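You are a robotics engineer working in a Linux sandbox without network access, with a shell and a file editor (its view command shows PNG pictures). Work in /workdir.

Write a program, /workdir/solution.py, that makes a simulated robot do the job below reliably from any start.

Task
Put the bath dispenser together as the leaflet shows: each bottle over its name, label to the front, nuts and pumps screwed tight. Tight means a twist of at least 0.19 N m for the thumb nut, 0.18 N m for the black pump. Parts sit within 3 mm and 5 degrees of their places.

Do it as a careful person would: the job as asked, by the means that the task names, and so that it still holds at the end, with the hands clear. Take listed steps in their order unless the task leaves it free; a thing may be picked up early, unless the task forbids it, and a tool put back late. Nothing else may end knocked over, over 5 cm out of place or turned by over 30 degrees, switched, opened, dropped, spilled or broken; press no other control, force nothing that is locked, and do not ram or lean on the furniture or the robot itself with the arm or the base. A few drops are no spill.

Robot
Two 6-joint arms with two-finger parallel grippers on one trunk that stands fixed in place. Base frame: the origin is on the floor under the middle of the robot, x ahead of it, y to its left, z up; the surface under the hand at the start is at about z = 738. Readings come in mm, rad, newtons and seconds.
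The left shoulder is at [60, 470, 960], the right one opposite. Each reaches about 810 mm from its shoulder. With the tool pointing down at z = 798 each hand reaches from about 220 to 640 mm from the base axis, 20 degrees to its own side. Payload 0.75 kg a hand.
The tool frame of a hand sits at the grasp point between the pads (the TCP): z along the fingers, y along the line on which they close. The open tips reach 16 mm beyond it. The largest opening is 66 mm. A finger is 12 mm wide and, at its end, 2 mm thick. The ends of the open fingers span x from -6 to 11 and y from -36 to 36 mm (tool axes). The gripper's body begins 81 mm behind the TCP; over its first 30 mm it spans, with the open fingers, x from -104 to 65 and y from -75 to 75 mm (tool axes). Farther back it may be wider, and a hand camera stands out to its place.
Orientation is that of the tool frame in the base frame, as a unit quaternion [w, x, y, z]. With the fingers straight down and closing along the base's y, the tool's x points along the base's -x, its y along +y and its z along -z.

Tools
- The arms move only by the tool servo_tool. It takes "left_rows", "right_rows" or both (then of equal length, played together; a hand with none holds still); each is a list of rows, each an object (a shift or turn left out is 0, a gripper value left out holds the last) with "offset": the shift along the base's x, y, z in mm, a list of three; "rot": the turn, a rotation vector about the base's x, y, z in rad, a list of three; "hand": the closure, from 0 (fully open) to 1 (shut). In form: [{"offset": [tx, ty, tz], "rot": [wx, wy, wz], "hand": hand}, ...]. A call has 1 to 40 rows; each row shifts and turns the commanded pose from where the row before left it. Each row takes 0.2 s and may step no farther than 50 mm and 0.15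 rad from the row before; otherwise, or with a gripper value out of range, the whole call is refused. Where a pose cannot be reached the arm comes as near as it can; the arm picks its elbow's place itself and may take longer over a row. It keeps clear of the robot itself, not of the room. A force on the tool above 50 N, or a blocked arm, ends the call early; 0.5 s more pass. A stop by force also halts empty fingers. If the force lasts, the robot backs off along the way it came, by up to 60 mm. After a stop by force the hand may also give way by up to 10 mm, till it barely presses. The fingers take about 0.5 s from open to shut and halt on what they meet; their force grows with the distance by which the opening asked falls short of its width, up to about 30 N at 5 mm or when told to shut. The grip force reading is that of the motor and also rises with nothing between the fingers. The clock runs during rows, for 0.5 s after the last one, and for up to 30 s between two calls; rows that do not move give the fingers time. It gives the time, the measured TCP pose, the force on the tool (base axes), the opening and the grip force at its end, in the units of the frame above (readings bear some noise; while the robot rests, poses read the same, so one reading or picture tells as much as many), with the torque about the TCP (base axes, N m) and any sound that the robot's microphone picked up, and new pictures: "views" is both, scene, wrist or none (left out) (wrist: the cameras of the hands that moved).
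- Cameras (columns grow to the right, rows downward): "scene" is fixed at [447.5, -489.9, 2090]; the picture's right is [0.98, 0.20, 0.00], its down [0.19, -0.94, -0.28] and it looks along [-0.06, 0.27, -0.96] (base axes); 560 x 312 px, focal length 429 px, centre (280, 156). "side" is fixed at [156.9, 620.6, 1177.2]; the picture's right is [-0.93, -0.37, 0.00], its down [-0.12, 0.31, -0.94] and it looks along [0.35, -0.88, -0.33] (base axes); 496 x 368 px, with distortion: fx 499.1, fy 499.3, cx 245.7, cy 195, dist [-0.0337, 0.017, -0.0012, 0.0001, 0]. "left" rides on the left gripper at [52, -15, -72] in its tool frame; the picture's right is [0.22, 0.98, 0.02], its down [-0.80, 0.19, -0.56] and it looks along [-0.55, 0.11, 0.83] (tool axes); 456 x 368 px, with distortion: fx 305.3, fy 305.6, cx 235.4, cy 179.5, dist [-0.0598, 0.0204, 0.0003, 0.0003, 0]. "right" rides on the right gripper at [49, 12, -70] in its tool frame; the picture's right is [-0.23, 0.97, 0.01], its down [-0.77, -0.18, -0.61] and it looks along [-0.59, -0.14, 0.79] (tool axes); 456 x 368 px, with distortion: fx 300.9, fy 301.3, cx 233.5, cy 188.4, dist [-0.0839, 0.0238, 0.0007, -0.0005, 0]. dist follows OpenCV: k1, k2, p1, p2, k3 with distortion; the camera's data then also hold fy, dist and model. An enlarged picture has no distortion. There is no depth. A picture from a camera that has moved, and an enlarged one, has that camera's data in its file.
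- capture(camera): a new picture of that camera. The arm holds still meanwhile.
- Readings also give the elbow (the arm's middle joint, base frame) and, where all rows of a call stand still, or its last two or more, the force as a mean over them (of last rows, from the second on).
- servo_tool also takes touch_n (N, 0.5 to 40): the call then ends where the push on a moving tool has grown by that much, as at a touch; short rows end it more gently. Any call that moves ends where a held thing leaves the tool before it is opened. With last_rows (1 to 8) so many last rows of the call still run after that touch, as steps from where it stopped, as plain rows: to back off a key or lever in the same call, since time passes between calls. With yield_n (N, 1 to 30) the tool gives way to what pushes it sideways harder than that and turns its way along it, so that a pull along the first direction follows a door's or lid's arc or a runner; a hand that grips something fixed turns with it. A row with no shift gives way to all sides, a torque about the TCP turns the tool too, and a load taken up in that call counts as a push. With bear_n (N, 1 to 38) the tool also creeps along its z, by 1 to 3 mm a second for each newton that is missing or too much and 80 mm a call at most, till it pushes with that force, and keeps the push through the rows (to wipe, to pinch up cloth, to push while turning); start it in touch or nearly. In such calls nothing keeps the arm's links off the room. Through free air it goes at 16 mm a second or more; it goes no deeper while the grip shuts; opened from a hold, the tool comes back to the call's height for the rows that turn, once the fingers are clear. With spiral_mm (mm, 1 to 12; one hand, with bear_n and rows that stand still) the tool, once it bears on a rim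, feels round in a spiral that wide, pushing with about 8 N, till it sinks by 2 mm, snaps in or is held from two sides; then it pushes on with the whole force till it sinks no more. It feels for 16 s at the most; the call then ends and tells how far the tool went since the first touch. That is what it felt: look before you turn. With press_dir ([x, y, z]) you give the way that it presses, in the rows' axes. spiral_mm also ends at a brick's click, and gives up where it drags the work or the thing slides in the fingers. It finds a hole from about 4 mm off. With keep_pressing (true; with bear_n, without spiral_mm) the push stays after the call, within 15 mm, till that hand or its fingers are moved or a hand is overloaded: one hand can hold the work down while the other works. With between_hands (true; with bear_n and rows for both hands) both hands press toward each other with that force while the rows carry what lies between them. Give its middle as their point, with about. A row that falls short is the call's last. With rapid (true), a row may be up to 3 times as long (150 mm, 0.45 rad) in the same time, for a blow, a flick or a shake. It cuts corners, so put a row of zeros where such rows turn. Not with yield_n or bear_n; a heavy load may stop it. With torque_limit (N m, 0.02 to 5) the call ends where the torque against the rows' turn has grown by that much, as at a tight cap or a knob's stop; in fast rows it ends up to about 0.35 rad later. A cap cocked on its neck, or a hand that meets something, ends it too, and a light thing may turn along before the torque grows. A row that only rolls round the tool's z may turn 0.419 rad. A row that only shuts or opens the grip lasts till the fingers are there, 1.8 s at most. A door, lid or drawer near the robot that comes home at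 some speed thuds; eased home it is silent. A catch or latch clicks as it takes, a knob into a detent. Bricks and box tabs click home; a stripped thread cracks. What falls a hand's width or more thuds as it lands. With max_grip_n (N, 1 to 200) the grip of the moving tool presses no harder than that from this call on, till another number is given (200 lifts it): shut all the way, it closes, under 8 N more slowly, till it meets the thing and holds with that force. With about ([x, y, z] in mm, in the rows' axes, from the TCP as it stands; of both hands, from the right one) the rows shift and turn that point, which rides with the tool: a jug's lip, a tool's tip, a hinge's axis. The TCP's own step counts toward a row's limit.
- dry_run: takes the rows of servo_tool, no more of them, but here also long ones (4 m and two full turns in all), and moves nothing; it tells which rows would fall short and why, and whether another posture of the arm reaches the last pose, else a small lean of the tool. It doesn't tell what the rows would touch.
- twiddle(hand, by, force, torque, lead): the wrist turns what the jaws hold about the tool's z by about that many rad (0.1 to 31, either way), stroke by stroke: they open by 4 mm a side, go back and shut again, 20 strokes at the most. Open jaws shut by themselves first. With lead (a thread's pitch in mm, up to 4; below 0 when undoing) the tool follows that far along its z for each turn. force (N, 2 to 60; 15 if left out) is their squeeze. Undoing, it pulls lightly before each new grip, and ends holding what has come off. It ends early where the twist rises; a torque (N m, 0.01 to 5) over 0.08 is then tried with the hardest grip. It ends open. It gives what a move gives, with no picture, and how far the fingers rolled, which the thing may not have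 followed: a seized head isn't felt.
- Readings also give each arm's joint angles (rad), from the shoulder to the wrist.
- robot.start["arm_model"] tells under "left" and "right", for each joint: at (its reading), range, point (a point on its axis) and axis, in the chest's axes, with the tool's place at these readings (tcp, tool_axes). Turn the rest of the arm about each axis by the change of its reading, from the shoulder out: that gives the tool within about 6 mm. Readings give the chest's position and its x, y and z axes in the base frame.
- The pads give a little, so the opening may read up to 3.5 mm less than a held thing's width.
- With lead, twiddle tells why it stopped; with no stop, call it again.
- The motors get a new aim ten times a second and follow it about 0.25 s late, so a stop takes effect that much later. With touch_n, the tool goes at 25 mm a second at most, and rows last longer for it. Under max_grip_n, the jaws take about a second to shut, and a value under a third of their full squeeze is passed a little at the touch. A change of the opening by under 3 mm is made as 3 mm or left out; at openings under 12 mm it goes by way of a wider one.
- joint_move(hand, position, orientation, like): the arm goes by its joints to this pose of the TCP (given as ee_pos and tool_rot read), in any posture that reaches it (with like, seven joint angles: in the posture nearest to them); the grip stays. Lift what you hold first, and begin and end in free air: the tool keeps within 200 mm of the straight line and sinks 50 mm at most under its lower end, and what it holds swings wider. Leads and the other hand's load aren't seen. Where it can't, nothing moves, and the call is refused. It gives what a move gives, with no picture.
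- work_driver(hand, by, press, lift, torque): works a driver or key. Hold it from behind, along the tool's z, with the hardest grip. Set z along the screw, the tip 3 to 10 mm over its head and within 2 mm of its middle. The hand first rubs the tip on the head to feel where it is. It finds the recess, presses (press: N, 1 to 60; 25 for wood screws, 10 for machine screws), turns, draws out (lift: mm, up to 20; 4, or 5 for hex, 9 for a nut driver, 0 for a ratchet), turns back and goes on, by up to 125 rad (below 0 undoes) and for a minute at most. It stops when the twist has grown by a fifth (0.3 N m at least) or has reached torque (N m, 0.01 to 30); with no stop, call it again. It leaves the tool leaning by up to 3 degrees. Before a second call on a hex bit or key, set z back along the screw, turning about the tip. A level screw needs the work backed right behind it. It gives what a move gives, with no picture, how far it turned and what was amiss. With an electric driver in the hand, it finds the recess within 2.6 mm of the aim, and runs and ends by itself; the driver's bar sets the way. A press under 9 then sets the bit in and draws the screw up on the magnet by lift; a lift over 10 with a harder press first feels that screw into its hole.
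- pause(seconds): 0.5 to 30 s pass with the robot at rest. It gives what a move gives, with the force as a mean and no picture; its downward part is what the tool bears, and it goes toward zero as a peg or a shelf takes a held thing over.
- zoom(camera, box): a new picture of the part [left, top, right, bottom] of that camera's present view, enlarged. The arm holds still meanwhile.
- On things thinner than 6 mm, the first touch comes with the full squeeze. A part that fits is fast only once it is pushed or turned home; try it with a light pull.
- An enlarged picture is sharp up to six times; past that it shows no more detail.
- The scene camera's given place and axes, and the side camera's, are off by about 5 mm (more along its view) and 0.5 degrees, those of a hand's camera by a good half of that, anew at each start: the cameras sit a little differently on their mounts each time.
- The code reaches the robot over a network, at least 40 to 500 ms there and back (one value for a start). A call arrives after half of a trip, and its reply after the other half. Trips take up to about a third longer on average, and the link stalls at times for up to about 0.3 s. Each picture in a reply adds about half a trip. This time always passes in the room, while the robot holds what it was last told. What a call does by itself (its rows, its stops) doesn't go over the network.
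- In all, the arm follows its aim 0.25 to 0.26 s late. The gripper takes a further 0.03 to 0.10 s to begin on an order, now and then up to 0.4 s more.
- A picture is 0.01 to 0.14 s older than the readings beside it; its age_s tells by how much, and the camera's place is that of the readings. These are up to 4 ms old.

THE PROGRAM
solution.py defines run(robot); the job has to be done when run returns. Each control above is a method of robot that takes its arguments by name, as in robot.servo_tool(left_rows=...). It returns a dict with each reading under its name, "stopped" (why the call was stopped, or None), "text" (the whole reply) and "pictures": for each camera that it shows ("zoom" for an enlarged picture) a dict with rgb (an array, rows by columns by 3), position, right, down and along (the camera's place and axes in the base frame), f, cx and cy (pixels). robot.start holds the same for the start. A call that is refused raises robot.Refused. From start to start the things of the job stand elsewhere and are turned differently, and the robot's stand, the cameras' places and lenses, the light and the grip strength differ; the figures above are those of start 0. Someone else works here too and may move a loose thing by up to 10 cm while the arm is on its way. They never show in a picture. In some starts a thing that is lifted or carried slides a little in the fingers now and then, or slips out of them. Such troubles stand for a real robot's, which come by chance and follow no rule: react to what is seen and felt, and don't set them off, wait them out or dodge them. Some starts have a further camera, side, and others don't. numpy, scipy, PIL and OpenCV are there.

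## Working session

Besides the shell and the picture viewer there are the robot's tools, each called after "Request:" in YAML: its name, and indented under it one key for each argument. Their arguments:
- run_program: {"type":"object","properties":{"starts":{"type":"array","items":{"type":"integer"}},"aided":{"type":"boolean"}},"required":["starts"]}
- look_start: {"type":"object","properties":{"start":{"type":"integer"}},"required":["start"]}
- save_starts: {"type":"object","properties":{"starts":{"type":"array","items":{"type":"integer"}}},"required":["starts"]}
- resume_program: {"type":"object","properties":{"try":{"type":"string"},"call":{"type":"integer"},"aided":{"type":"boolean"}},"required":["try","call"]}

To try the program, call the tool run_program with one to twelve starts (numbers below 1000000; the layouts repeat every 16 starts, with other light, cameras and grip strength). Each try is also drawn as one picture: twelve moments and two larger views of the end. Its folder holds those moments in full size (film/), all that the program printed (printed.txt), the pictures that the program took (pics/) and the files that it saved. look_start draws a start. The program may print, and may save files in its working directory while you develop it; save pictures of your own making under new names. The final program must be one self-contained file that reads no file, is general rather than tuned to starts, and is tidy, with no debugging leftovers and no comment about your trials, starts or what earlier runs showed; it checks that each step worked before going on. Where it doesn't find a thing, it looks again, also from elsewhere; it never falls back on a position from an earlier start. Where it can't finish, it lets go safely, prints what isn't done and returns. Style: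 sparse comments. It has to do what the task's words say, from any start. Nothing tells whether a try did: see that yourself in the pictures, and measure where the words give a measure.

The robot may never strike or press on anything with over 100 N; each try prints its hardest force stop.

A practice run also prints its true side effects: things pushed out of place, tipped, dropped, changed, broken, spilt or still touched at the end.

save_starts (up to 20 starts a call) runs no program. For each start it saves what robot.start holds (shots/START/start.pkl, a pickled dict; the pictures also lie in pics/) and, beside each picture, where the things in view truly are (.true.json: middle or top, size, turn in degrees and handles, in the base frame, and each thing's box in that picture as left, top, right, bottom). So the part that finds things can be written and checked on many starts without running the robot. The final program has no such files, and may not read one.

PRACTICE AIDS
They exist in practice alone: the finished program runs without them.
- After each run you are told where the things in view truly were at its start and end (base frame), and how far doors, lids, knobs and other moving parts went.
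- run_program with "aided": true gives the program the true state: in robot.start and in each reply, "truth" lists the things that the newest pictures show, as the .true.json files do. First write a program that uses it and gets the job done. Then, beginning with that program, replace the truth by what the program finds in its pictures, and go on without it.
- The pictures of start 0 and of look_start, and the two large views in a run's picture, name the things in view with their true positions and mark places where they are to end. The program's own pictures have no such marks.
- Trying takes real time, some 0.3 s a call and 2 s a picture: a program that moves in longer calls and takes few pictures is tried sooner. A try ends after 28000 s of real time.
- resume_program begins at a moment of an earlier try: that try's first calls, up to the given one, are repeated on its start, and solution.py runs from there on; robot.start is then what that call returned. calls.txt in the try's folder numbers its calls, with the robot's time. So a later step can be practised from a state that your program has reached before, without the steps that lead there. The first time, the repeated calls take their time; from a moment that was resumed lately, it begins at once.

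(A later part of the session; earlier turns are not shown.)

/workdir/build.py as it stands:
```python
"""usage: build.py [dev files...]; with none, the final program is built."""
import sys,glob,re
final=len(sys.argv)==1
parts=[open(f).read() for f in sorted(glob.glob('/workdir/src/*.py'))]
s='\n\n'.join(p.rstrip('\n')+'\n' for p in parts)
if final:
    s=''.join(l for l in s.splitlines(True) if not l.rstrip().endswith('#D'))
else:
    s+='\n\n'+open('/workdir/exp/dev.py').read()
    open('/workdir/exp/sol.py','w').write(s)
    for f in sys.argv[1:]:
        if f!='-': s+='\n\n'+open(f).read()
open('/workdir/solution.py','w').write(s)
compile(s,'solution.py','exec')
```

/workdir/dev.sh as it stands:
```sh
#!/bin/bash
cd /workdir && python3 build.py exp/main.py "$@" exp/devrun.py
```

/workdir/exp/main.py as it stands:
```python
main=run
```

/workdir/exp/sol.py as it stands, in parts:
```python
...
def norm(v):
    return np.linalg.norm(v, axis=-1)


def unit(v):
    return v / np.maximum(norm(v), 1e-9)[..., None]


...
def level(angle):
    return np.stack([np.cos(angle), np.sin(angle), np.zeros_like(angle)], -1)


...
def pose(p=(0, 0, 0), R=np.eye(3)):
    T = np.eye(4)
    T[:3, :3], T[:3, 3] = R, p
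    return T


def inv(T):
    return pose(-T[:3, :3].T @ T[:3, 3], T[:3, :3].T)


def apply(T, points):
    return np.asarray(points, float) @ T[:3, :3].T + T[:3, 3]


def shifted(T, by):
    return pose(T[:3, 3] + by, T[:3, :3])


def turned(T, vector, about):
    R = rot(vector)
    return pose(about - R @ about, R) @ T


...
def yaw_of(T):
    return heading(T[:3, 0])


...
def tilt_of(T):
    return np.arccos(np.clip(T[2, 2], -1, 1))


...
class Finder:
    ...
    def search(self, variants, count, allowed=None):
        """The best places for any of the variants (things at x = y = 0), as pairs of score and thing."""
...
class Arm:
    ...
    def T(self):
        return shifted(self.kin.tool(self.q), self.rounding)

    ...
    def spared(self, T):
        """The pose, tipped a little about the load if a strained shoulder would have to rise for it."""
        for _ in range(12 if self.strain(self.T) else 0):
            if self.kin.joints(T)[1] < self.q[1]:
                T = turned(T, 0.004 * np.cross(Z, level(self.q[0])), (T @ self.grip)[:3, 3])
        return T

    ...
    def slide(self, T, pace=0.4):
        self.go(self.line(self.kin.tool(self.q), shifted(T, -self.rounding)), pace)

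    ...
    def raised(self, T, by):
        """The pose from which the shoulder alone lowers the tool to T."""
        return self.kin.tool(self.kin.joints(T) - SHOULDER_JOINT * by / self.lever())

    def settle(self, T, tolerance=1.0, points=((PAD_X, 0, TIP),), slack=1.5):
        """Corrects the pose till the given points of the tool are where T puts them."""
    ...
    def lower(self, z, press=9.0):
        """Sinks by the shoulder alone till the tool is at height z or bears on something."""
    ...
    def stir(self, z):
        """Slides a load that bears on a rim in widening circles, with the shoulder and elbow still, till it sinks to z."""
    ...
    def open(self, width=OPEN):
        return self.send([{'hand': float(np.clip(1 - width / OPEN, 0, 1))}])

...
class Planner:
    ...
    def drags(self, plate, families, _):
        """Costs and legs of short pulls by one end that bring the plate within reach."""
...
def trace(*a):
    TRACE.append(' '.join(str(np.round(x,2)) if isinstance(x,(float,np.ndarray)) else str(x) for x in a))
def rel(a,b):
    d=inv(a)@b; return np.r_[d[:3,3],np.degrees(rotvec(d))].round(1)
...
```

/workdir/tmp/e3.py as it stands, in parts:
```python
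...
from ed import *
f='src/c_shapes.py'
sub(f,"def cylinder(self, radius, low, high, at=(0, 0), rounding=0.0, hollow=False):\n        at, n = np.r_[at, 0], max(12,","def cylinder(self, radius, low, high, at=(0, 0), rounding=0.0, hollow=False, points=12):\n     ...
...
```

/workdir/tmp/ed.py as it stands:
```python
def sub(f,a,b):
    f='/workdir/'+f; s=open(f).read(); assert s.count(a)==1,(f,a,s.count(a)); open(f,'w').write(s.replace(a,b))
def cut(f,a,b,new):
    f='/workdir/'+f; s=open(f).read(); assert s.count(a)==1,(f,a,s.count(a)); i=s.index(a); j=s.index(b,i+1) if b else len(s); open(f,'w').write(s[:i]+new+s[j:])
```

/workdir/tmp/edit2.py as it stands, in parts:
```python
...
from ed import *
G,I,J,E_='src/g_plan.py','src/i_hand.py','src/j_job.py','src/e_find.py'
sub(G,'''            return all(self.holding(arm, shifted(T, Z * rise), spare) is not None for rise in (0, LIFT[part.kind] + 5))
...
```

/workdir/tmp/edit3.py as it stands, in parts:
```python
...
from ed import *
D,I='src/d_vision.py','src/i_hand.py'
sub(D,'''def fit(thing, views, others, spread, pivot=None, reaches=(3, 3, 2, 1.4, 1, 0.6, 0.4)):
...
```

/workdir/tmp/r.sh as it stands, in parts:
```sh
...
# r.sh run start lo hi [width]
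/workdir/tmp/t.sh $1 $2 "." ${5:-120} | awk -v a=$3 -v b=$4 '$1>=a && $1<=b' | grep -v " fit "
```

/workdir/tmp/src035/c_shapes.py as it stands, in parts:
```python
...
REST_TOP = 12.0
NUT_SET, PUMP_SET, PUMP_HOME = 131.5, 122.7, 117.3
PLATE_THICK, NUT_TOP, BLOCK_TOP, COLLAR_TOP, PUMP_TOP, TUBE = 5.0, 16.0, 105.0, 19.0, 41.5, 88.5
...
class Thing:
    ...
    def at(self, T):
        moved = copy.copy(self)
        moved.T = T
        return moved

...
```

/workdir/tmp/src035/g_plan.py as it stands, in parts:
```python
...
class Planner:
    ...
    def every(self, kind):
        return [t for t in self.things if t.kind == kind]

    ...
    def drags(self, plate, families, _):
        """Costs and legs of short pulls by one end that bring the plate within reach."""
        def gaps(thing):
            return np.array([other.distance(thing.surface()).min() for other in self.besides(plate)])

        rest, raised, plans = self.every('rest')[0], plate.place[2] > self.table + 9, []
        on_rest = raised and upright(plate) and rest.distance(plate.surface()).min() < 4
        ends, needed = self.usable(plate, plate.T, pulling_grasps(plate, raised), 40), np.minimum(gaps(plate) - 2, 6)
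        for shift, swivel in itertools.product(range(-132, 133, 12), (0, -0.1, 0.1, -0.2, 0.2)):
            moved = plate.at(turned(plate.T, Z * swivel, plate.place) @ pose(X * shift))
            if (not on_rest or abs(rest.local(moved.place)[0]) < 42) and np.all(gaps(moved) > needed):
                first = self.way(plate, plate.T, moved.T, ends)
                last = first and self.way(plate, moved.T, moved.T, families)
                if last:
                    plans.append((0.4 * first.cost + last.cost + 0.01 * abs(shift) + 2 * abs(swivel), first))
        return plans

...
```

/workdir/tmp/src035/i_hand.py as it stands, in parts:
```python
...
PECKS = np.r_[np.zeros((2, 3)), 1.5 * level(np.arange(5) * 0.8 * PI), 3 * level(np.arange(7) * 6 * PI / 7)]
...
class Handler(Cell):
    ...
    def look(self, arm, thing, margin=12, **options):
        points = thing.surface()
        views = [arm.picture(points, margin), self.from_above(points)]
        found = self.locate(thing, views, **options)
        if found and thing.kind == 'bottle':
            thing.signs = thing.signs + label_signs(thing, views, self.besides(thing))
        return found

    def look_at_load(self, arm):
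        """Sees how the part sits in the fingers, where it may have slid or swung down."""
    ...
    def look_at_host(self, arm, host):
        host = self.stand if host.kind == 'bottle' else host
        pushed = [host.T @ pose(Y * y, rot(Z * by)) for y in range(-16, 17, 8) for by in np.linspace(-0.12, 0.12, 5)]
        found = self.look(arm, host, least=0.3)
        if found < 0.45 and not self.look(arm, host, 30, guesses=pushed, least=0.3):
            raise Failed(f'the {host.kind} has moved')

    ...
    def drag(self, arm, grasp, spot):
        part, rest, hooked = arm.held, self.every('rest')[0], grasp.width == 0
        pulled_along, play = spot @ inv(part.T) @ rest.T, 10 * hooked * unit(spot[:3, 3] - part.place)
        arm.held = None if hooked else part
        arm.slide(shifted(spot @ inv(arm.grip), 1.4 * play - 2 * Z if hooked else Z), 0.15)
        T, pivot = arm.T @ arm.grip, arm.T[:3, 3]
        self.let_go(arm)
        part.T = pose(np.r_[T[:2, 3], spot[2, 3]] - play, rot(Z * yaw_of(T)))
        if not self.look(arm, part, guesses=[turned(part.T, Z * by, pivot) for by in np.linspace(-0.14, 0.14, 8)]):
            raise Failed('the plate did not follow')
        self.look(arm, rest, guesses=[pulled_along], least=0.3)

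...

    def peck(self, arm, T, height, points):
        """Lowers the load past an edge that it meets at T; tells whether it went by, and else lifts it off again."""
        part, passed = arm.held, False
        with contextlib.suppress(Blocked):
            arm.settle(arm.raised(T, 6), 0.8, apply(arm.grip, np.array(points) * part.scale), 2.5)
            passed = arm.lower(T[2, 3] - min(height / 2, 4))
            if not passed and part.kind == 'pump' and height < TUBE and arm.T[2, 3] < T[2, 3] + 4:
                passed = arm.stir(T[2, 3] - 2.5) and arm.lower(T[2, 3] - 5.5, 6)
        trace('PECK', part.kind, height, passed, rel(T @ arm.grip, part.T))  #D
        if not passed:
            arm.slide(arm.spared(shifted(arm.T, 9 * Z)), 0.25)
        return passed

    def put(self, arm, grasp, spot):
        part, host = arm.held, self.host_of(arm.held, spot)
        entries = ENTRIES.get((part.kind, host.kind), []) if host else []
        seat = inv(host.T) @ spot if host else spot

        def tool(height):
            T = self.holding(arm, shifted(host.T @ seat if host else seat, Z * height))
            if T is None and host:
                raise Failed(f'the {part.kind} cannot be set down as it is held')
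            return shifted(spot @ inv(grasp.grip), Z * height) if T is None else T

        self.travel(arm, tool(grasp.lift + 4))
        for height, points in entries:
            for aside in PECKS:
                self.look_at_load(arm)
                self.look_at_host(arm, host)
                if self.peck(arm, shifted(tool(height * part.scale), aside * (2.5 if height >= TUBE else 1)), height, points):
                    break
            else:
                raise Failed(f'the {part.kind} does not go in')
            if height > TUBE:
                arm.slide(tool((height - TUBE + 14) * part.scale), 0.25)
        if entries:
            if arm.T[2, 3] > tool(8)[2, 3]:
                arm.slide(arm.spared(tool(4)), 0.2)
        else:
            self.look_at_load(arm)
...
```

```bash
cd /workdir && cp -r src tmp/src036 && python3 - <<'EOF'
import sys; sys.path[:0]=['/workdir/tmp']
from ed import *
f='src/i_hand.py'
cut(f,'    def peck(self, arm, T, height, points):','    def put(self, arm, grasp, spot):','''    def peck(self, arm, T, height, points):
        """Lowers the load past an edge that it meets at T, or else lifts it off again.
        Tells whether it went by, and how far it drifted aside."""
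        part, grip, passed = arm.held, arm.grip, False
        with contextlib.suppress(Blocked):
            arm.settle(arm.raised(T, 6), 0.8, apply(grip, np.array(points) * part.scale), 2.5)
            passed = arm.lower(T[2, 3] - min(height / 2, 4))
            if not passed and part.kind == 'pump' and height < TUBE and arm.T[2, 3] < T[2, 3] + 4:
                passed = arm.stir(T[2, 3] - 2.5) and arm.lower(T[2, 3] - 5.5, 6)
        drift = np.clip(((arm.T - T) @ grip)[:3, 3], -2, 2) * (X + Y)
        if passed and part.kind == 'nut':
            self.look_at_load(arm)
            slip = inv(grip) @ arm.grip
            passed = norm(slip[:3, 3]) < 1.8 and tilt_of(slip) < 0.1
            trace('NUTSLIP', rel(grip, arm.grip))  #D
        trace('PECK', part.kind, height, passed, rel(T @ arm.grip, part.T))  #D
        if not passed:
            arm.slide(arm.spared(shifted(arm.T, 9 * Z)), 0.25)
        return passed, drift

''')
sub(f,'''            for aside in PECKS:
                self.look_at_load(arm)
                self.look_at_host(arm, host)
                if self.peck(arm, shifted(tool(height * part.scale), aside * (2.5 if height >= TUBE else 1)), height, points):
                    break
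''','''            drifts = [0 * Z]
            for aside in PECKS * (2.5 if height >= TUBE else 0.5 if part.kind == 'nut' else 1):
                self.look_at_load(arm)
                self.look_at_host(arm, host)
                passed, drift = self.peck(arm, shifted(tool(height * part.scale), aside - np.mean(drifts, 0)), height, points)
                if passed:
                    break
                drifts.append(drift)
''')
sub(f,'''        part, rest, hooked = arm.held, self.every('rest')[0], grasp.width == 0
        pulled_along, play = spot @ inv(part.T) @ rest.T, 10 * hooked * unit(spot[:3, 3] - part.place)
''','''        part, rest, hooked, pull = arm.held, self.every('rest')[0], grasp.width == 0, spot[:3, 3] - arm.held.place
        pulled_along, play = spot @ inv(part.T) @ rest.T, 10 * hooked * unit(pull)
''')
sub(f,'''        if not self.look(arm, part, guesses=[turned(part.T, Z * by, pivot) for by in np.linspace(-0.14, 0.14, 8)]):
''','''        swung = [turned(part.T, Z * by, pivot) for by in np.linspace(-0.14, 0.14, 8)]
        behind = [shifted(part.T, -by * unit(pull)) for by in np.arange(6, norm(pull) + 3, 6)]
        if not self.look(arm, part, 12 + norm(pull) / 2, guesses=swung + behind):
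''')
sub('src/g_plan.py','''            moved = plate.at(turned(plate.T, Z * swivel, plate.place) @ pose(X * shift))
''','''            moved = plate.at(shifted(turned(plate.T, Z * swivel, plate.place), shift * level(yaw_of(plate.T) + swivel)))
''')
sub('src/c_shapes.py','NUT_SET, PUMP_SET, PUMP_HOME = 131.5, 122.7, 117.3','NUT_SET, PUMP_SET = 131.5, 122.7')
EOF
sed -n '/def peck/,/def let_go/p' src/i_hand.py | head -30; tmp/r.sh 036 1031 395 414 140 | grep -v "check\|settle\|lead"; python3 tmp/p.py 036_start1031 3 1.0 398 399 410 411 412 413
```

```text
    def peck(self, arm, T, height, points):
        """Lowers the load past an edge that it meets at T, or else lifts it off again.
        Tells whether it went by, and how far it drifted aside."""
        part, grip, passed = arm.held, arm.grip, False
        with contextlib.suppress(Blocked):
            arm.settle(arm.raised(T, 6), 0.8, apply(grip, np.array(points) * part.scale), 2.5)
            passed = arm.lower(T[2, 3] - min(height / 2, 4))
            if not passed and part.kind == 'pump' and height < TUBE and arm.T[2, 3] < T[2, 3] + 4:
                passed = arm.stir(T[2, 3] - 2.5) and arm.lower(T[2, 3] - 5.5, 6)
        drift = np.clip(((arm.T - T) @ grip)[:3, 3], -2, 2) * (X + Y)
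        if passed and part.kind == 'nut':
            self.look_at_load(arm)
            slip = inv(grip) @ arm.grip
            passed = norm(slip[:3, 3]) < 1.8 and tilt_of(slip) < 0.1
            trace('NUTSLIP', rel(grip, arm.grip))  #D
        trace('PECK', part.kind, height, passed, rel(T @ arm.grip, part.T))  #D
        if not passed:
            arm.slide(arm.spared(shifted(arm.T, 9 * Z)), 0.25)
        return passed, drift

    def put(self, arm, grasp, spot):
        part, host = arm.held, self.host_of(arm.held, spot)
        entries = ENTRIES.get((part.kind, host.kind), []) if host else []
        seat = inv(host.T) @ spot if host else spot

        def tool(height):
            T = self.holding(arm, shifted(host.T @ seat if host else seat, Z * height))
            if T is None and host:
                raise Failed(f'the {part.kind} cannot be set down as it is held')
            return shifted(spot @ inv(grasp.grip), Z * height) if T is None else T
395 646 REFOUND plate 0.65 3 [700.15 66.35 751.95] 3.77 0.76
395 646 TRUE None
395 646 LEG plate left lean 57.3 w 0 [-66.1 2.47 8.32] [700.3 66.37 749.04] [665.35 193.37 757.67] tilt [4 4.] margin 8
399 680 locate plate 0.81 [-0.3 -0.1 0.7 -0.5 0.1 0.1]
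402 682 locate plate 0.81 [-0.1 0.1 -0 0.1 0 0 ]
405 686 gripped plate 0 0 [1 0.3 -0.5 -0.4 0.1 0.1]
411 698 locate plate 0.48 [-1.2 -1.9 -0 0 -0 2.5]
413 698 locate rest 0 LOST
413 698 LEG plate left lean 45 w 43.01 [-43.01 0 1.12] [663.81 195.45 757.04] [526.98 -21.68 859.01] tilt [0 0.] margin 8
```

View /workdir/tmp/m.png

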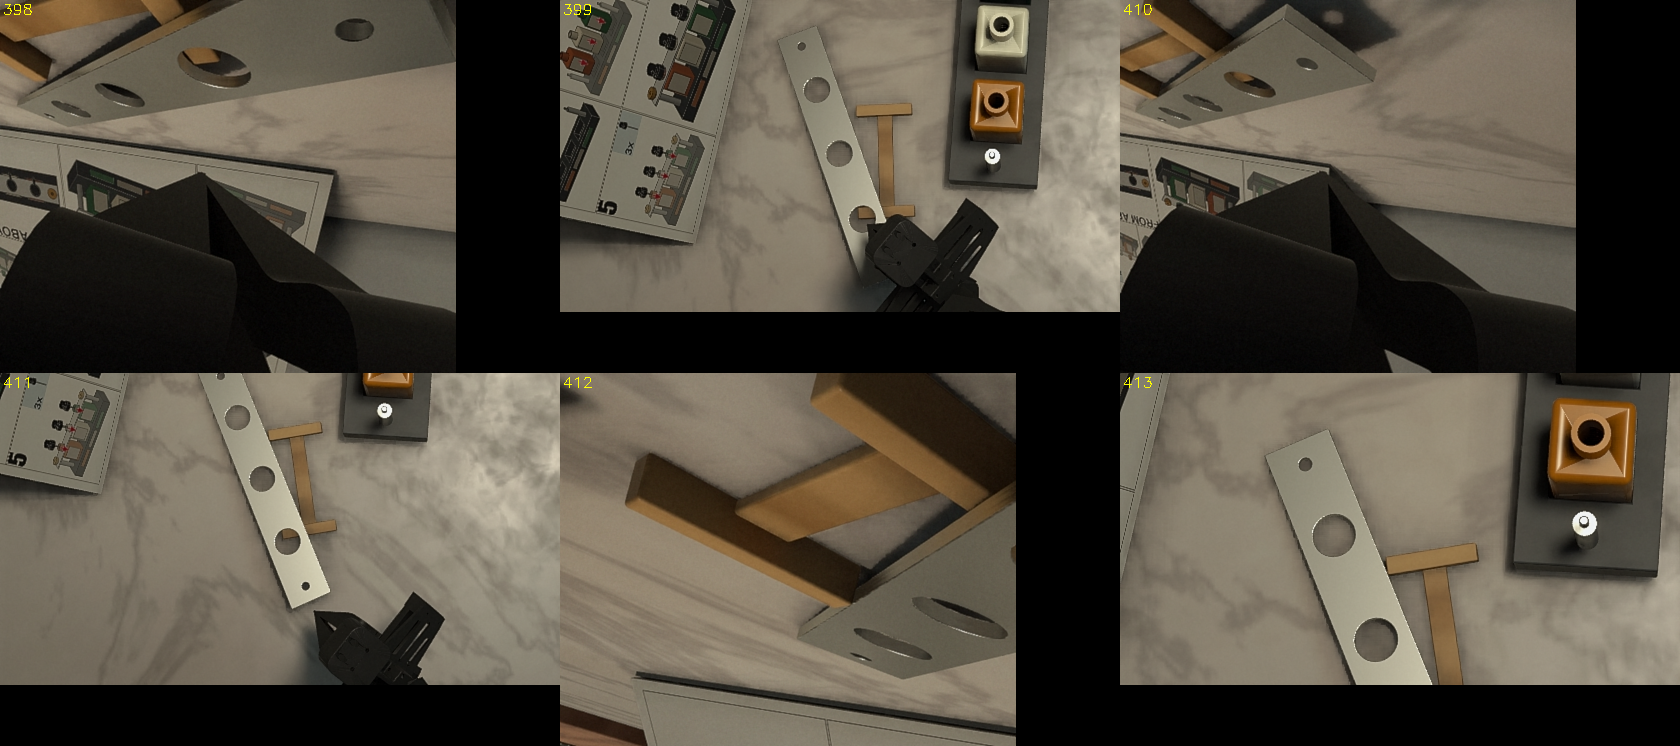

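```bash
cd /workdir && cat > tmp/sl2.py <<'EOF'
import sys,glob,re,collections,numpy as np
R=collections.defaultdict(list)
for run in sys.argv[1:]:
  for f in sorted(glob.glob(f'runs/{run}_start*/trace.txt')):
    cur=None
    for l in open(f):
        m=re.search(r'LEG (\w+) (\w+) lean (\S+) w (\S+) \[([^\]]*)\]',l)
        if m:
            v=np.array(m[5].split(),float); k=m[1]
            if k=='plate': k+=' hook' if float(m[4])==0 else ' hole' if 104<abs(v[0])<118 and float(m[4])>50 else ' drag' if abs(v[0])>80 else ' off' if abs(v[0])>20 else ' mid'
            cur=[f[5:8]+'/'+f[14:18]+'(%d)'%(int(f[14:18])%16),l.split()[0],None,m[3]]; R[k].append(cur)
        if cur and 'TROUBLE' in l and not cur[2]: cur[2]=l.split('TROUBLE')[1].replace('in carry','').strip()[4:28]
for k,v in R.items():
    print(k,len(v))
    for x in v:
        if x[2]: print('    ',*x)
EOF
python3 tmp/sl2.py 028 030 036
```

```text
bottle 182
     028/1001(9) 130 bottle is not where it w 25.0
     030/1013(5) 129 bottle slid through the  5.0
     030/1014(6) 278 bottle slid through the  30.0
     030/1015(7) 128 bottle slid through the  35.0
     030/1017(9) 283 bottle slid through the  5.0
     036/1020(12) 103 bottle slid through the  0.0
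     036/1023(15) 207 bottle slid through the  0.0
     036/1028(4) 152 thing is under the hand 10.0
     036/1028(4) 215 bottle slid through the  15.0
     036/1028(4) 284 bottle slid through the  25.0
     036/1031(7) 125 bottle slid through the  35.0
plate off 21
     030/1012(4) 363 plate slipped out of the 40.0
     036/1023(15) 360 plate slipped out of the 25.0
     036/1028(4) 513 plate slipped out of the 35.0
     036/1031(7) 413 plate does not go in 45.0
nut 104
     028/1003(11) 663 stand has moved 5.0
     028/1003(11) 714 stand has moved 5.0
     028/1003(11) 768 stand has moved 5.0
     028/1003(11) 819 stand has moved 5.0
     028/1003(11) 877 stand has moved 5.0
     028/1003(11) 930 stand has moved 5.0
     028/1003(11) 989 stand has moved 5.0
     028/1003(11) 1040 stand has moved 5.0
     028/1003(11) 1091 stand has moved 5.0
     028/1003(11) 1142 stand has moved 5.0
     028/1003(11) 1194 stand has moved 5.0
     028/1003(11) 1245 stand has moved 5.0
     028/1003(11) 1311 stand has moved 5.0
     028/1003(11) 1362 thing is under the hand 0.0
     028/1003(11) 1477 nut has left its thread 5.0
     028/1007(15) 385 nut is not where it was 0.0
     036/1027(3) 642 nut did not stay as it w 0.0
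     036/1027(3) 759 nut did not stay as it w 5.0
     036/1028(4) 594 thing is under the hand 45.0
pump 93
     028/1006(14) 1217 pump cannot be set down  15.0
     036/1030(6) 928 pump is not where it was 50.0
plate hole 20
     030/1014(6) 389 thing is under the hand -40.0
     030/1015(7) 399 plate slipped out of the 35.0
     030/1015(7) 880 plate is not where it wa 30.0
     030/1015(7) 944 plate is not where it wa 25.0
     030/1015(7) 999 plate is not where it wa 40.0
     030/1015(7) 1438 plate is not where it wa 35.0
     036/1028(4) 478 plate slipped out of the 15.0
     036/1030(6) 349 thing is under the hand -40.0
     036/1031(7) 362 plate slipped out of the 35.0
     036/1031(7) 614 plate slipped out of the 25.0
plate mid 22
     028/1006(14) 388 stand has moved 5.0
     030/1015(7) 811 plate is not where it wa 15.0
     030/1022(14) 402 plate slipped out of the 5.0
     030/1022(14) 474 plate slipped out of the 0.0
plate drag 5
     028/1007(15) 274 plate did not follow 15.0
plate hook 1
```

```bash
cd /workdir && cat runs/036_start*/trace.txt | grep '!!' | sed 's/^[0-9]* [0-9]* //; s/[0-9.]\+/N/g' | cut -c1-170 | sort | uniq -c | sort -rn | head -20; for s in 1018 1024 1027 1031; do echo == $s; grep -B6 SCREWED runs/036_start$s/trace.txt | grep stroke | cut -c1-150; done
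```

```text
     40   !! stopped in row N (right hand): the torque grew by the amount asked; the commanded pose is now the measured one | 
     21   !! stopped in row N (left hand): the torque grew by the amount asked; the commanded pose is now the measured one | 
      9   !! stopped in row N (left hand): the held thing left the tool; the commanded pose is now the measured one | 
      3   !! None | right hand out of reach, approached as far as the arm can: row N (row N: the arm can't take that pose from this posture; short by N mm and N rad)
      1   !! stopped in row N (right hand): the held thing left the tool; the commanded pose is now the measured one | 
      1   !! stopped in row N (left hand): the force on the tool passed its limit at N N (the readings are from after the stop); the commanded pose is now the measured one | 
== 1018
543 982 stroke nut left 17 of 40 1 False tw 0.38 w 24.4 z 125.68 11 6 -2 1 28 38
671 1260 stroke nut right 5 of 40 1 False tw 0.38 w 24.4 z 125.81 4 21 38
859 1642 stroke pump left 1 of 25 1 False tw 0.44 w 32.6 z 132.16 6 16 44
1028 2038 stroke pump right 5 of 25 1 False tw 0.38 w 32.6 z 132.55 6 15 23 30 31 38
1155 2320 stroke pump right 15 of 25 1 False tw 0.46 w 32.6 z 132.77 1 12 15 25 23 24 19 29 21 25 30 33 46
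== 1024
537 904 stroke nut right 2 of 40 1 False tw 0.37 w 22.9 z 125.97 24 37
678 1198 stroke nut right 10 of 40 1 False tw 0.36 w 22.9 z 126.01 7 2 21 36
816 1525 stroke pump right 2 of 25 1 False tw 0.4 w 29.9 z 132.54 7 12 29 40
933 1791 stroke pump right 5 of 25 1 False tw 0.34 w 30.2 z 132.63 3 16 29 24 29 34
1044 2042 stroke pump right 4 of 25 1 False tw 0.5 w 29.2 z 132.19 5 11 16 17 31 50
== 1027
629 1019 stroke nut left 38 of 40 1 False tw 0.28 w 23.8 z 125.79 13 7 3 -5 -14 -15 7 31 32 31 27 28
935 1632 stroke nut right 6 of 40 1 False tw 0.4 w 23.4 z 125.12 23 32 40
1114 2020 stroke pump left 23 of 25 1 False tw 0.47 w 29.4 z 132.31 3 12 16 12 12 13 11 11 16 16 17 17 28 29 31 15 23 28 26 47
1250 2302 stroke pump right 8 of 25 1 False tw 0.34 w 29.8 z 132.05 13 16 17 20 27 23 26 34
1382 2588 stroke pump right 2 of 25 1 False tw 0.39 w 28.8 z 131.55 10 16 16 39
== 1031
938 1510 stroke nut left 9 of 40 1 False tw 0.47 w 22.9 z 125.3 -3 21 32 47
1124 1809 stroke nut right 2 of 40 1 False tw 0.35 w 22.7 z 126.14 28 35
1375 2323 stroke pump left 12 of 25 1 False tw 0.34 w 29.7 z 132.53 3 5 9 14 21 26 26 19 18 34
1619 2813 stroke pump right 4 of 25 1 False tw 0.34 w 30.4 z 132.22 -3 13 19 31 34
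1807 3156 stroke pump right 1 of 25 1 False tw 0.48 w 29.5 z 132.45 6 21 48
```

```bash
cd /workdir
./dev.sh
```

```text
(no output)
```

Request:
run_program:
  starts: [1032,1033,1034,1035,1036,1037,1038,1039,1043,1044,1047,1063]

```text
start 1032: the program ran to its end; ended at 2145 s after 1043 calls; force stops 0; side effects: none; picture: runs/037_start1032/film.png
truly, at the start (base frame, mm): shampoo bottle middle [501.0, 150.0, 814.0], turned -65.0 degrees; conditioner bottle middle [549.0, 39.0, 814.0], turned 107.0 degrees; body wash bottle middle [452.0, 66.0, 814.0], turned -106.0 degrees; locking plate middle [532.0, -263.0, 759.0], turned -119.0 degrees; thumb nut middle [342.0, -366.0, 753.0], turned -107.0 degrees; thumb nut middle [303.0, -322.0, 753.0], turned 103.0 degrees; black pump middle [280.0, -496.0, 830.0], turned 10.0 degrees; black pump middle [357.0, -482.0, 830.0], turned 10.0 degrees; black pump middle [433.0, -469.0, 830.0], turned 10.0 degrees; pump block middle [355.0, -474.0, 799.0], turned -80.0 degrees; slate dispenser stand middle [426.0, -181.0, 815.0], turned -135.0 degrees; plate rest middle [529.0, -265.0, 751.0], turned -115.0 degrees
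truly, at the end (base frame, mm): shampoo bottle middle [480.0, -127.0, 828.0], turned -137.0 degrees; conditioner bottle middle [427.0, -180.0, 828.0], turned -137.0 degrees; body wash bottle middle [374.0, -233.0, 828.0], turned -137.0 degrees; locking plate middle [426.0, -181.0, 872.0], turned 45.0 degrees; thumb nut middle [338.0, -270.0, 882.0], turned 79.0 degrees; thumb nut middle [516.0, -91.0, 882.0], turned 146.0 degrees; black pump middle [485.0, -134.0, 857.0], turned 40.0 degrees; black pump middle [428.0, -172.0, 857.0], turned 173.0 degrees; black pump middle [371.0, -226.0, 857.0], turned -152.0 degrees
The dispenser is assembled.
real 1911

start 1033: the program ran to its end; ended at 2040 s after 1215 calls; force stops 0; side effects: none; picture: runs/037_start1033/film.png
truly, at the start (base frame, mm): shampoo bottle middle [529.0, 194.0, 816.0], turned -110.0 degrees; conditioner bottle middle [385.0, 102.0, 816.0], turned -97.0 degrees; body wash bottle middle [612.0, 126.0, 816.0], turned 160.0 degrees; locking plate middle [630.0, -189.0, 760.0], turned -110.0 degrees; thumb nut middle [332.0, -159.0, 754.0], turned -44.0 degrees; thumb nut middle [452.0, -325.0, 754.0], turned -113.0 degrees; black pump middle [429.0, -490.0, 833.0], turned 28.0 degrees; black pump middle [502.0, -458.0, 833.0], turned 24.0 degrees; black pump middle [576.0, -426.0, 833.0], turned 24.0 degrees; slate dispenser stand middle [498.0, -133.0, 818.0], turned -95.0 degrees; pump block middle [499.0, -450.0, 801.0], turned -66.0 degrees
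truly, at the end (base frame, mm): shampoo bottle middle [504.0, -57.0, 831.0], turned -97.0 degrees; conditioner bottle middle [498.0, -134.0, 831.0], turned -97.0 degrees; body wash bottle middle [492.0, -210.0, 831.0], turned -97.0 degrees; locking plate middle [499.0, -134.0, 876.0], turned -95.0 degrees; thumb nut middle [508.0, -4.0, 887.0], turned 109.0 degrees; thumb nut middle [487.0, -263.0, 887.0], turned -170.0 degrees; black pump middle [502.0, -49.0, 860.0], turned -166.0 degrees; black pump middle [494.0, -126.0, 860.0], turned -151.0 degrees; black pump middle [487.0, -203.0, 860.0], turned -148.0 degrees
The dispenser is assembled.
real 2005

start 1034: the program ran to its end; ended at 1898 s after 1194 calls; force stops 0; side effects: none; picture: runs/037_start1034/film.png
truly, at the start (base frame, mm): shampoo bottle middle [460.0, 174.0, 803.0], turned -77.0 degrees; conditioner bottle middle [568.0, 252.0, 803.0], turned -51.0 degrees; body wash bottle middle [353.0, 199.0, 803.0], turned -23.0 degrees; locking plate middle [616.0, 42.0, 748.0], turned -92.0 degrees; thumb nut middle [401.0, -204.0, 741.0], turned -92.0 degrees; thumb nut middle [642.0, -172.0, 741.0], turned -111.0 degrees; black pump middle [424.0, -391.0, 819.0], turned 26.0 degrees; black pump middle [496.0, -357.0, 819.0], turned 26.0 degrees; black pump middle [567.0, -322.0, 819.0], turned 26.0 degrees; pump block middle [492.0, -349.0, 788.0], turned -64.0 degrees; slate dispenser stand middle [482.0, -32.0, 804.0], turned -86.0 degrees
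truly, at the end (base frame, mm): shampoo bottle middle [477.0, 44.0, 817.0], turned -88.0 degrees; conditioner bottle middle [482.0, -32.0, 817.0], turned -88.0 degrees; body wash bottle middle [487.0, -108.0, 817.0], turned -88.0 degrees; locking plate middle [482.0, -32.0, 862.0], turned -86.0 degrees; thumb nut middle [474.0, 97.0, 873.0], turned -3.0 degrees; thumb nut middle [491.0, -160.0, 873.0], turned -14.0 degrees; black pump middle [472.0, 37.0, 846.0], turned -36.0 degrees; black pump middle [490.0, -29.0, 846.0], turned 110.0 degrees; black pump middle [494.0, -103.0, 846.0], turned 123.0 degrees
The dispenser is assembled.
real 1915

start 1035: the program ran to its end; ended at 2318 s after 1359 calls; force stops 0; side effects: none; picture: runs/037_start1035/film.png
truly, at the start (base frame, mm): shampoo bottle middle [444.0, 94.0, 800.0], turned -117.0 degrees; conditioner bottle middle [597.0, 217.0, 800.0], turned -65.0 degrees; body wash bottle middle [497.0, 385.0, 800.0], turned 54.0 degrees; locking plate middle [632.0, -80.0, 748.0], turned -109.0 degrees; thumb nut middle [397.0, -229.0, 742.0], turned -82.0 degrees; thumb nut middle [493.0, -231.0, 742.0], turned -118.0 degrees; black pump middle [341.0, -312.0, 815.0], turned -20.0 degrees; black pump middle [411.0, -338.0, 815.0], turned -20.0 degrees; black pump middle [481.0, -364.0, 815.0], turned -16.0 degrees; pump block middle [414.0, -331.0, 786.0], turned -110.0 degrees; slate dispenser stand middle [518.0, -45.0, 801.0], turned -99.0 degrees
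truly, at the end (base frame, mm): shampoo bottle middle [527.0, 26.0, 814.0], turned -101.0 degrees; conditioner bottle middle [517.0, -44.0, 814.0], turned -101.0 degrees; body wash bottle middle [506.0, -115.0, 814.0], turned -101.0 degrees; locking plate middle [516.0, -44.0, 855.0], turned -99.0 degrees; thumb nut middle [535.0, 75.0, 866.0], turned -148.0 degrees; thumb nut middle [499.0, -164.0, 866.0], turned -87.0 degrees; black pump middle [535.0, 25.0, 841.0], turned 81.0 degrees; black pump middle [524.0, -42.0, 841.0], turned 103.0 degrees; black pump middle [498.0, -115.0, 841.0], turned -84.0 degrees
The dispenser is assembled.
real 2308

start 1036: the program ran to its end; ended at 1966 s after 1133 calls; force stops 0; side effects: none; picture: runs/037_start1036/film.png
truly, at the start (base frame, mm): shampoo bottle middle [476.0, 268.0, 807.0], turned -128.0 degrees; conditioner bottle middle [445.0, 23.0, 807.0], turned 33.0 degrees; body wash bottle middle [565.0, -6.0, 807.0], turned -34.0 degrees; locking plate middle [602.0, -196.0, 760.0], turned 77.0 degrees; thumb nut middle [312.0, -196.0, 753.0], turned -88.0 degrees; thumb nut middle [436.0, -380.0, 753.0], turned -99.0 degrees; black pump middle [391.0, -486.0, 822.0], turned 17.0 degrees; black pump middle [458.0, -466.0, 822.0], turned 15.0 degrees; black pump middle [525.0, -445.0, 822.0], turned 17.0 degrees; slate dispenser stand middle [441.0, -167.0, 809.0], turned -91.0 degrees; pump block middle [456.0, -458.0, 794.0], turned -73.0 degrees; plate rest middle [598.0, -195.0, 752.0], turned -100.0 degrees
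truly, at the end (base frame, mm): shampoo bottle middle [440.0, -101.0, 820.0], turned -93.0 degrees; conditioner bottle middle [439.0, -168.0, 820.0], turned -93.0 degrees; body wash bottle middle [438.0, -235.0, 820.0], turned -93.0 degrees; locking plate middle [438.0, -168.0, 860.0], turned 89.0 degrees; thumb nut middle [437.0, -282.0, 869.0], turned 149.0 degrees; thumb nut middle [440.0, -55.0, 869.0], turned 78.0 degrees; black pump middle [440.0, -108.0, 846.0], turned 2.0 degrees; black pump middle [439.0, -176.0, 846.0], turned 4.0 degrees; black pump middle [437.0, -243.0, 846.0], turned -3.0 degrees
The dispenser is assembled.
real 2057

start 1037: the program ran to its end; ended at 2163 s after 1213 calls; force stops 0; side effects: none; picture: runs/037_start1037/film.png
truly, at the start (base frame, mm): shampoo bottle middle [612.0, 149.0, 814.0], turned -108.0 degrees; conditioner bottle middle [503.0, 152.0, 814.0], turned -118.0 degrees; body wash bottle middle [358.0, 211.0, 814.0], turned -51.0 degrees; locking plate middle [588.0, -116.0, 760.0], turned 60.0 degrees; thumb nut middle [379.0, -166.0, 754.0], turned -179.0 degrees; thumb nut middle [467.0, -240.0, 754.0], turned -57.0 degrees; black pump middle [432.0, -357.0, 830.0], turned -17.0 degrees; black pump middle [506.0, -379.0, 830.0], turned -17.0 degrees; black pump middle [579.0, -401.0, 830.0], turned -17.0 degrees; pump block middle [508.0, -372.0, 800.0], turned -107.0 degrees; slate dispenser stand middle [461.0, -50.0, 816.0], turned -89.0 degrees; plate rest middle [582.0, -116.0, 752.0], turned -92.0 degrees
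truly, at the end (base frame, mm): shampoo bottle middle [458.0, 25.0, 828.0], turned -90.0 degrees; conditioner bottle middle [460.0, -49.0, 828.0], turned -91.0 degrees; body wash bottle middle [462.0, -122.0, 828.0], turned -91.0 degrees; locking plate middle [459.0, -50.0, 871.0], turned 92.0 degrees; thumb nut middle [457.0, 76.0, 882.0], turned 94.0 degrees; thumb nut middle [464.0, -174.0, 882.0], turned -34.0 degrees; black pump middle [458.0, 33.0, 857.0], turned 180.0 degrees; black pump middle [458.0, -57.0, 857.0], turned -14.0 degrees; black pump middle [459.0, -130.0, 857.0], turned -23.0 degrees
Trying again: the plate slipped out of the fingers
The dispenser is assembled.
real 2205

start 1038: the program ran to its end; ended at 2154 s after 1272 calls; force stops 0; side effects: none; picture: runs/037_start1038/film.png
truly, at the start (base frame, mm): shampoo bottle middle [508.0, 214.0, 798.0], turned -55.0 degrees; conditioner bottle middle [665.0, 33.0, 798.0], turned 122.0 degrees; body wash bottle middle [392.0, 3.0, 798.0], turned 70.0 degrees; locking plate middle [590.0, -244.0, 749.0], turned 65.0 degrees; thumb nut middle [466.0, -345.0, 743.0], turned -122.0 degrees; thumb nut middle [403.0, -199.0, 743.0], turned -88.0 degrees; black pump middle [378.0, -427.0, 812.0], turned -16.0 degrees; black pump middle [446.0, -446.0, 812.0], turned -16.0 degrees; black pump middle [513.0, -465.0, 812.0], turned -16.0 degrees; pump block middle [448.0, -439.0, 785.0], turned -106.0 degrees; slate dispenser stand middle [521.0, -140.0, 799.0], turned -108.0 degrees; plate rest middle [593.0, -243.0, 741.0], turned -104.0 degrees
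truly, at the end (base frame, mm): shampoo bottle middle [543.0, -76.0, 811.0], turned -110.0 degrees; conditioner bottle middle [521.0, -140.0, 811.0], turned -110.0 degrees; body wash bottle middle [500.0, -204.0, 811.0], turned -110.0 degrees; locking plate middle [521.0, -141.0, 850.0], turned 72.0 degrees; thumb nut middle [557.0, -31.0, 860.0], turned -15.0 degrees; thumb nut middle [485.0, -249.0, 860.0], turned -123.0 degrees; black pump middle [536.0, -79.0, 837.0], turned -67.0 degrees; black pump middle [529.0, -139.0, 837.0], turned 97.0 degrees; black pump middle [507.0, -204.0, 837.0], turned 93.0 degrees
The dispenser is assembled.
real 2066

start 1039: the program ran to its end; ended at 1925 s after 1137 calls; force stops 0; side effects: none; picture: runs/037_start1039/film.png
truly, at the start (base frame, mm): shampoo bottle middle [570.0, 239.0, 799.0], turned -65.0 degrees; conditioner bottle middle [513.0, 416.0, 799.0], turned 124.0 degrees; body wash bottle middle [375.0, 164.0, 799.0], turned 46.0 degrees; locking plate middle [608.0, 50.0, 752.0], turned 88.0 degrees; thumb nut middle [487.0, -242.0, 745.0], turned -69.0 degrees; thumb nut middle [454.0, -182.0, 745.0], turned -115.0 degrees; black pump middle [605.0, -297.0, 814.0], turned 39.0 degrees; black pump middle [660.0, -254.0, 814.0], turned 39.0 degrees; black pump middle [714.0, -211.0, 814.0], turned 39.0 degrees; slate dispenser stand middle [468.0, 6.0, 801.0], turned -96.0 degrees; plate rest middle [609.0, 52.0, 744.0], turned -108.0 degrees; pump block middle [655.0, -248.0, 786.0], turned -51.0 degrees
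truly, at the end (base frame, mm): shampoo bottle middle [483.0, 83.0, 812.0], turned -98.0 degrees; conditioner bottle middle [476.0, 17.0, 812.0], turned -98.0 degrees; body wash bottle middle [469.0, -49.0, 812.0], turned -98.0 degrees; locking plate middle [474.0, 17.0, 851.0], turned 84.0 degrees; thumb nut middle [464.0, -95.0, 861.0], turned 86.0 degrees; thumb nut middle [488.0, 129.0, 861.0], turned 47.0 degrees; black pump middle [489.0, 87.0, 838.0], turned 122.0 degrees; black pump middle [482.0, 21.0, 838.0], turned 124.0 degrees; black pump middle [475.0, -46.0, 838.0], turned 118.0 degrees
The dispenser is assembled.
real 1988

start 1043: the program ran to its end; ended at 2197 s after 1260 calls; force stops 0; side effects: none; picture: runs/037_start1043/film.png
truly, at the start (base frame, mm): shampoo bottle middle [352.0, 33.0, 814.0], turned -113.0 degrees; conditioner bottle middle [530.0, 339.0, 814.0], turned -124.0 degrees; body wash bottle middle [542.0, 212.0, 814.0], turned 120.0 degrees; locking plate middle [602.0, -56.0, 764.0], turned -107.0 degrees; thumb nut middle [340.0, -161.0, 757.0], turned -79.0 degrees; thumb nut middle [369.0, -211.0, 757.0], turned -56.0 degrees; black pump middle [394.0, -385.0, 829.0], turned 4.0 degrees; black pump middle [467.0, -380.0, 829.0], turned 4.0 degrees; black pump middle [540.0, -375.0, 829.0], turned 4.0 degrees; pump block middle [467.0, -373.0, 801.0], turned -86.0 degrees; slate dispenser stand middle [481.0, -64.0, 816.0], turned -106.0 degrees; plate rest middle [597.0, -60.0, 756.0], turned -116.0 degrees
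truly, at the end (base frame, mm): shampoo bottle middle [501.0, -5.0, 828.0], turned -110.0 degrees; conditioner bottle middle [479.0, -72.0, 828.0], turned -110.0 degrees; body wash bottle middle [457.0, -138.0, 828.0], turned -110.0 degrees; locking plate middle [479.0, -71.0, 869.0], turned -108.0 degrees; thumb nut middle [516.0, 41.0, 879.0], turned 73.0 degrees; thumb nut middle [442.0, -185.0, 879.0], turned -110.0 degrees; black pump middle [504.0, -12.0, 855.0], turned 29.0 degrees; black pump middle [485.0, -76.0, 855.0], turned 57.0 degrees; black pump middle [463.0, -143.0, 855.0], turned 52.0 degrees
Trying again: the nut is not where it was
The dispenser is assembled.
real 2108

start 1044: the program ran to its end; ended at 2241 s after 1267 calls; force stops 0; side effects: none; picture: runs/037_start1044/film.png
truly, at the start (base frame, mm): shampoo bottle middle [513.0, 313.0, 814.0], turned -68.0 degrees; conditioner bottle middle [568.0, 248.0, 814.0], turned -58.0 degrees; body wash bottle middle [400.0, 34.0, 814.0], turned 82.0 degrees; locking plate middle [613.0, 11.0, 761.0], turned -73.0 degrees; thumb nut middle [615.0, -174.0, 755.0], turned -25.0 degrees; thumb nut middle [526.0, -239.0, 755.0], turned -67.0 degrees; black pump middle [444.0, -362.0, 830.0], turned 4.0 degrees; black pump middle [521.0, -357.0, 830.0], turned 11.0 degrees; black pump middle [597.0, -351.0, 830.0], turned 4.0 degrees; pump block middle [520.0, -348.0, 800.0], turned -86.0 degrees; slate dispenser stand middle [510.0, -36.0, 816.0], turned -82.0 degrees; plate rest middle [610.0, 16.0, 752.0], turned -76.0 degrees
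truly, at the end (base frame, mm): shampoo bottle middle [506.0, 43.0, 829.0], turned -90.0 degrees; conditioner bottle middle [510.0, -31.0, 829.0], turned -88.0 degrees; body wash bottle middle [512.0, -104.0, 829.0], turned -90.0 degrees; locking plate middle [510.0, -30.0, 872.0], turned -88.0 degrees; thumb nut middle [514.0, -155.0, 883.0], turned 118.0 degrees; thumb nut middle [505.0, 94.0, 883.0], turned -99.0 degrees; black pump middle [504.0, 51.0, 857.0], turned -165.0 degrees; black pump middle [508.0, -23.0, 857.0], turned -165.0 degrees; black pump middle [520.0, -102.0, 857.0], turned 106.0 degrees
The dispenser is assembled.
real 2208

start 1047: the program ran to its end; ended at 3173 s after 1503 calls; force stops 5, the hardest at 50 N; side effects: none; picture: runs/037_start1047/film.png
truly, at the start (base frame, mm): shampoo bottle middle [555.0, 299.0, 807.0], turned -6.0 degrees; conditioner bottle middle [521.0, 369.0, 807.0], turned -54.0 degrees; body wash bottle middle [392.0, 174.0, 807.0], turned -94.0 degrees; locking plate middle [655.0, 85.0, 756.0], turned 81.0 degrees; thumb nut middle [454.0, -215.0, 749.0], turned -121.0 degrees; thumb nut middle [660.0, -200.0, 749.0], turned -87.0 degrees; black pump middle [422.0, -338.0, 822.0], turned 16.0 degrees; black pump middle [493.0, -319.0, 822.0], turned 10.0 degrees; black pump middle [564.0, -298.0, 822.0], turned 16.0 degrees; pump block middle [491.0, -311.0, 793.0], turned -74.0 degrees; slate dispenser stand middle [530.0, -18.0, 808.0], turned -99.0 degrees
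truly, at the end (base frame, mm): shampoo bottle middle [539.0, 52.0, 820.0], turned -101.0 degrees; conditioner bottle middle [528.0, -17.0, 820.0], turned -100.0 degrees; body wash bottle middle [518.0, -87.0, 820.0], turned -101.0 degrees; locking plate middle [528.0, -17.0, 861.0], turned 81.0 degrees; thumb nut middle [547.0, 101.0, 872.0], turned -33.0 degrees; thumb nut middle [510.0, -136.0, 872.0], turned 159.0 degrees; black pump middle [546.0, 48.0, 847.0], turned 61.0 degrees; black pump middle [536.0, -17.0, 847.0], turned 91.0 degrees; black pump middle [516.0, -95.0, 847.0], turned -13.0 degrees
Trying again: the arm was stopped on its way
The dispenser is assembled.
real 2836

start 1063: the program ran to its end; ended at 2556 s after 1407 calls; force stops 0; side effects: none; picture: runs/037_start1063/film.png
truly, at the start (base frame, mm): shampoo bottle middle [555.0, 299.0, 807.0], turned -6.0 degrees; conditioner bottle middle [521.0, 369.0, 807.0], turned -54.0 degrees; body wash bottle middle [392.0, 174.0, 807.0], turned -94.0 degrees; locking plate middle [655.0, 85.0, 756.0], turned 81.0 degrees; thumb nut middle [454.0, -215.0, 749.0], turned -121.0 degrees; thumb nut middle [660.0, -200.0, 749.0], turned -87.0 degrees; black pump middle [422.0, -338.0, 822.0], turned 16.0 degrees; black pump middle [493.0, -319.0, 822.0], turned 10.0 degrees; black pump middle [564.0, -298.0, 822.0], turned 16.0 degrees; slate dispenser stand middle [530.0, -18.0, 808.0], turned -99.0 degrees; pump block middle [491.0, -311.0, 793.0], turned -74.0 degrees; plate rest middle [655.0, 81.0, 748.0], turned -92.0 degrees
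truly, at the end (base frame, mm): shampoo bottle middle [540.0, 51.0, 820.0], turned -102.0 degrees; conditioner bottle middle [527.0, -18.0, 820.0], turned -100.0 degrees; body wash bottle middle [514.0, -88.0, 820.0], turned -102.0 degrees; locking plate middle [527.0, -19.0, 861.0], turned 79.0 degrees; thumb nut middle [549.0, 99.0, 872.0], turned -30.0 degrees; thumb nut middle [506.0, -136.0, 872.0], turned 163.0 degrees; black pump middle [547.0, 47.0, 847.0], turned 57.0 degrees; black pump middle [535.0, -17.0, 847.0], turned 96.0 degrees; black pump middle [513.0, -95.0, 847.0], turned -8.0 degrees
The dispenser is assembled.
real 2361
```

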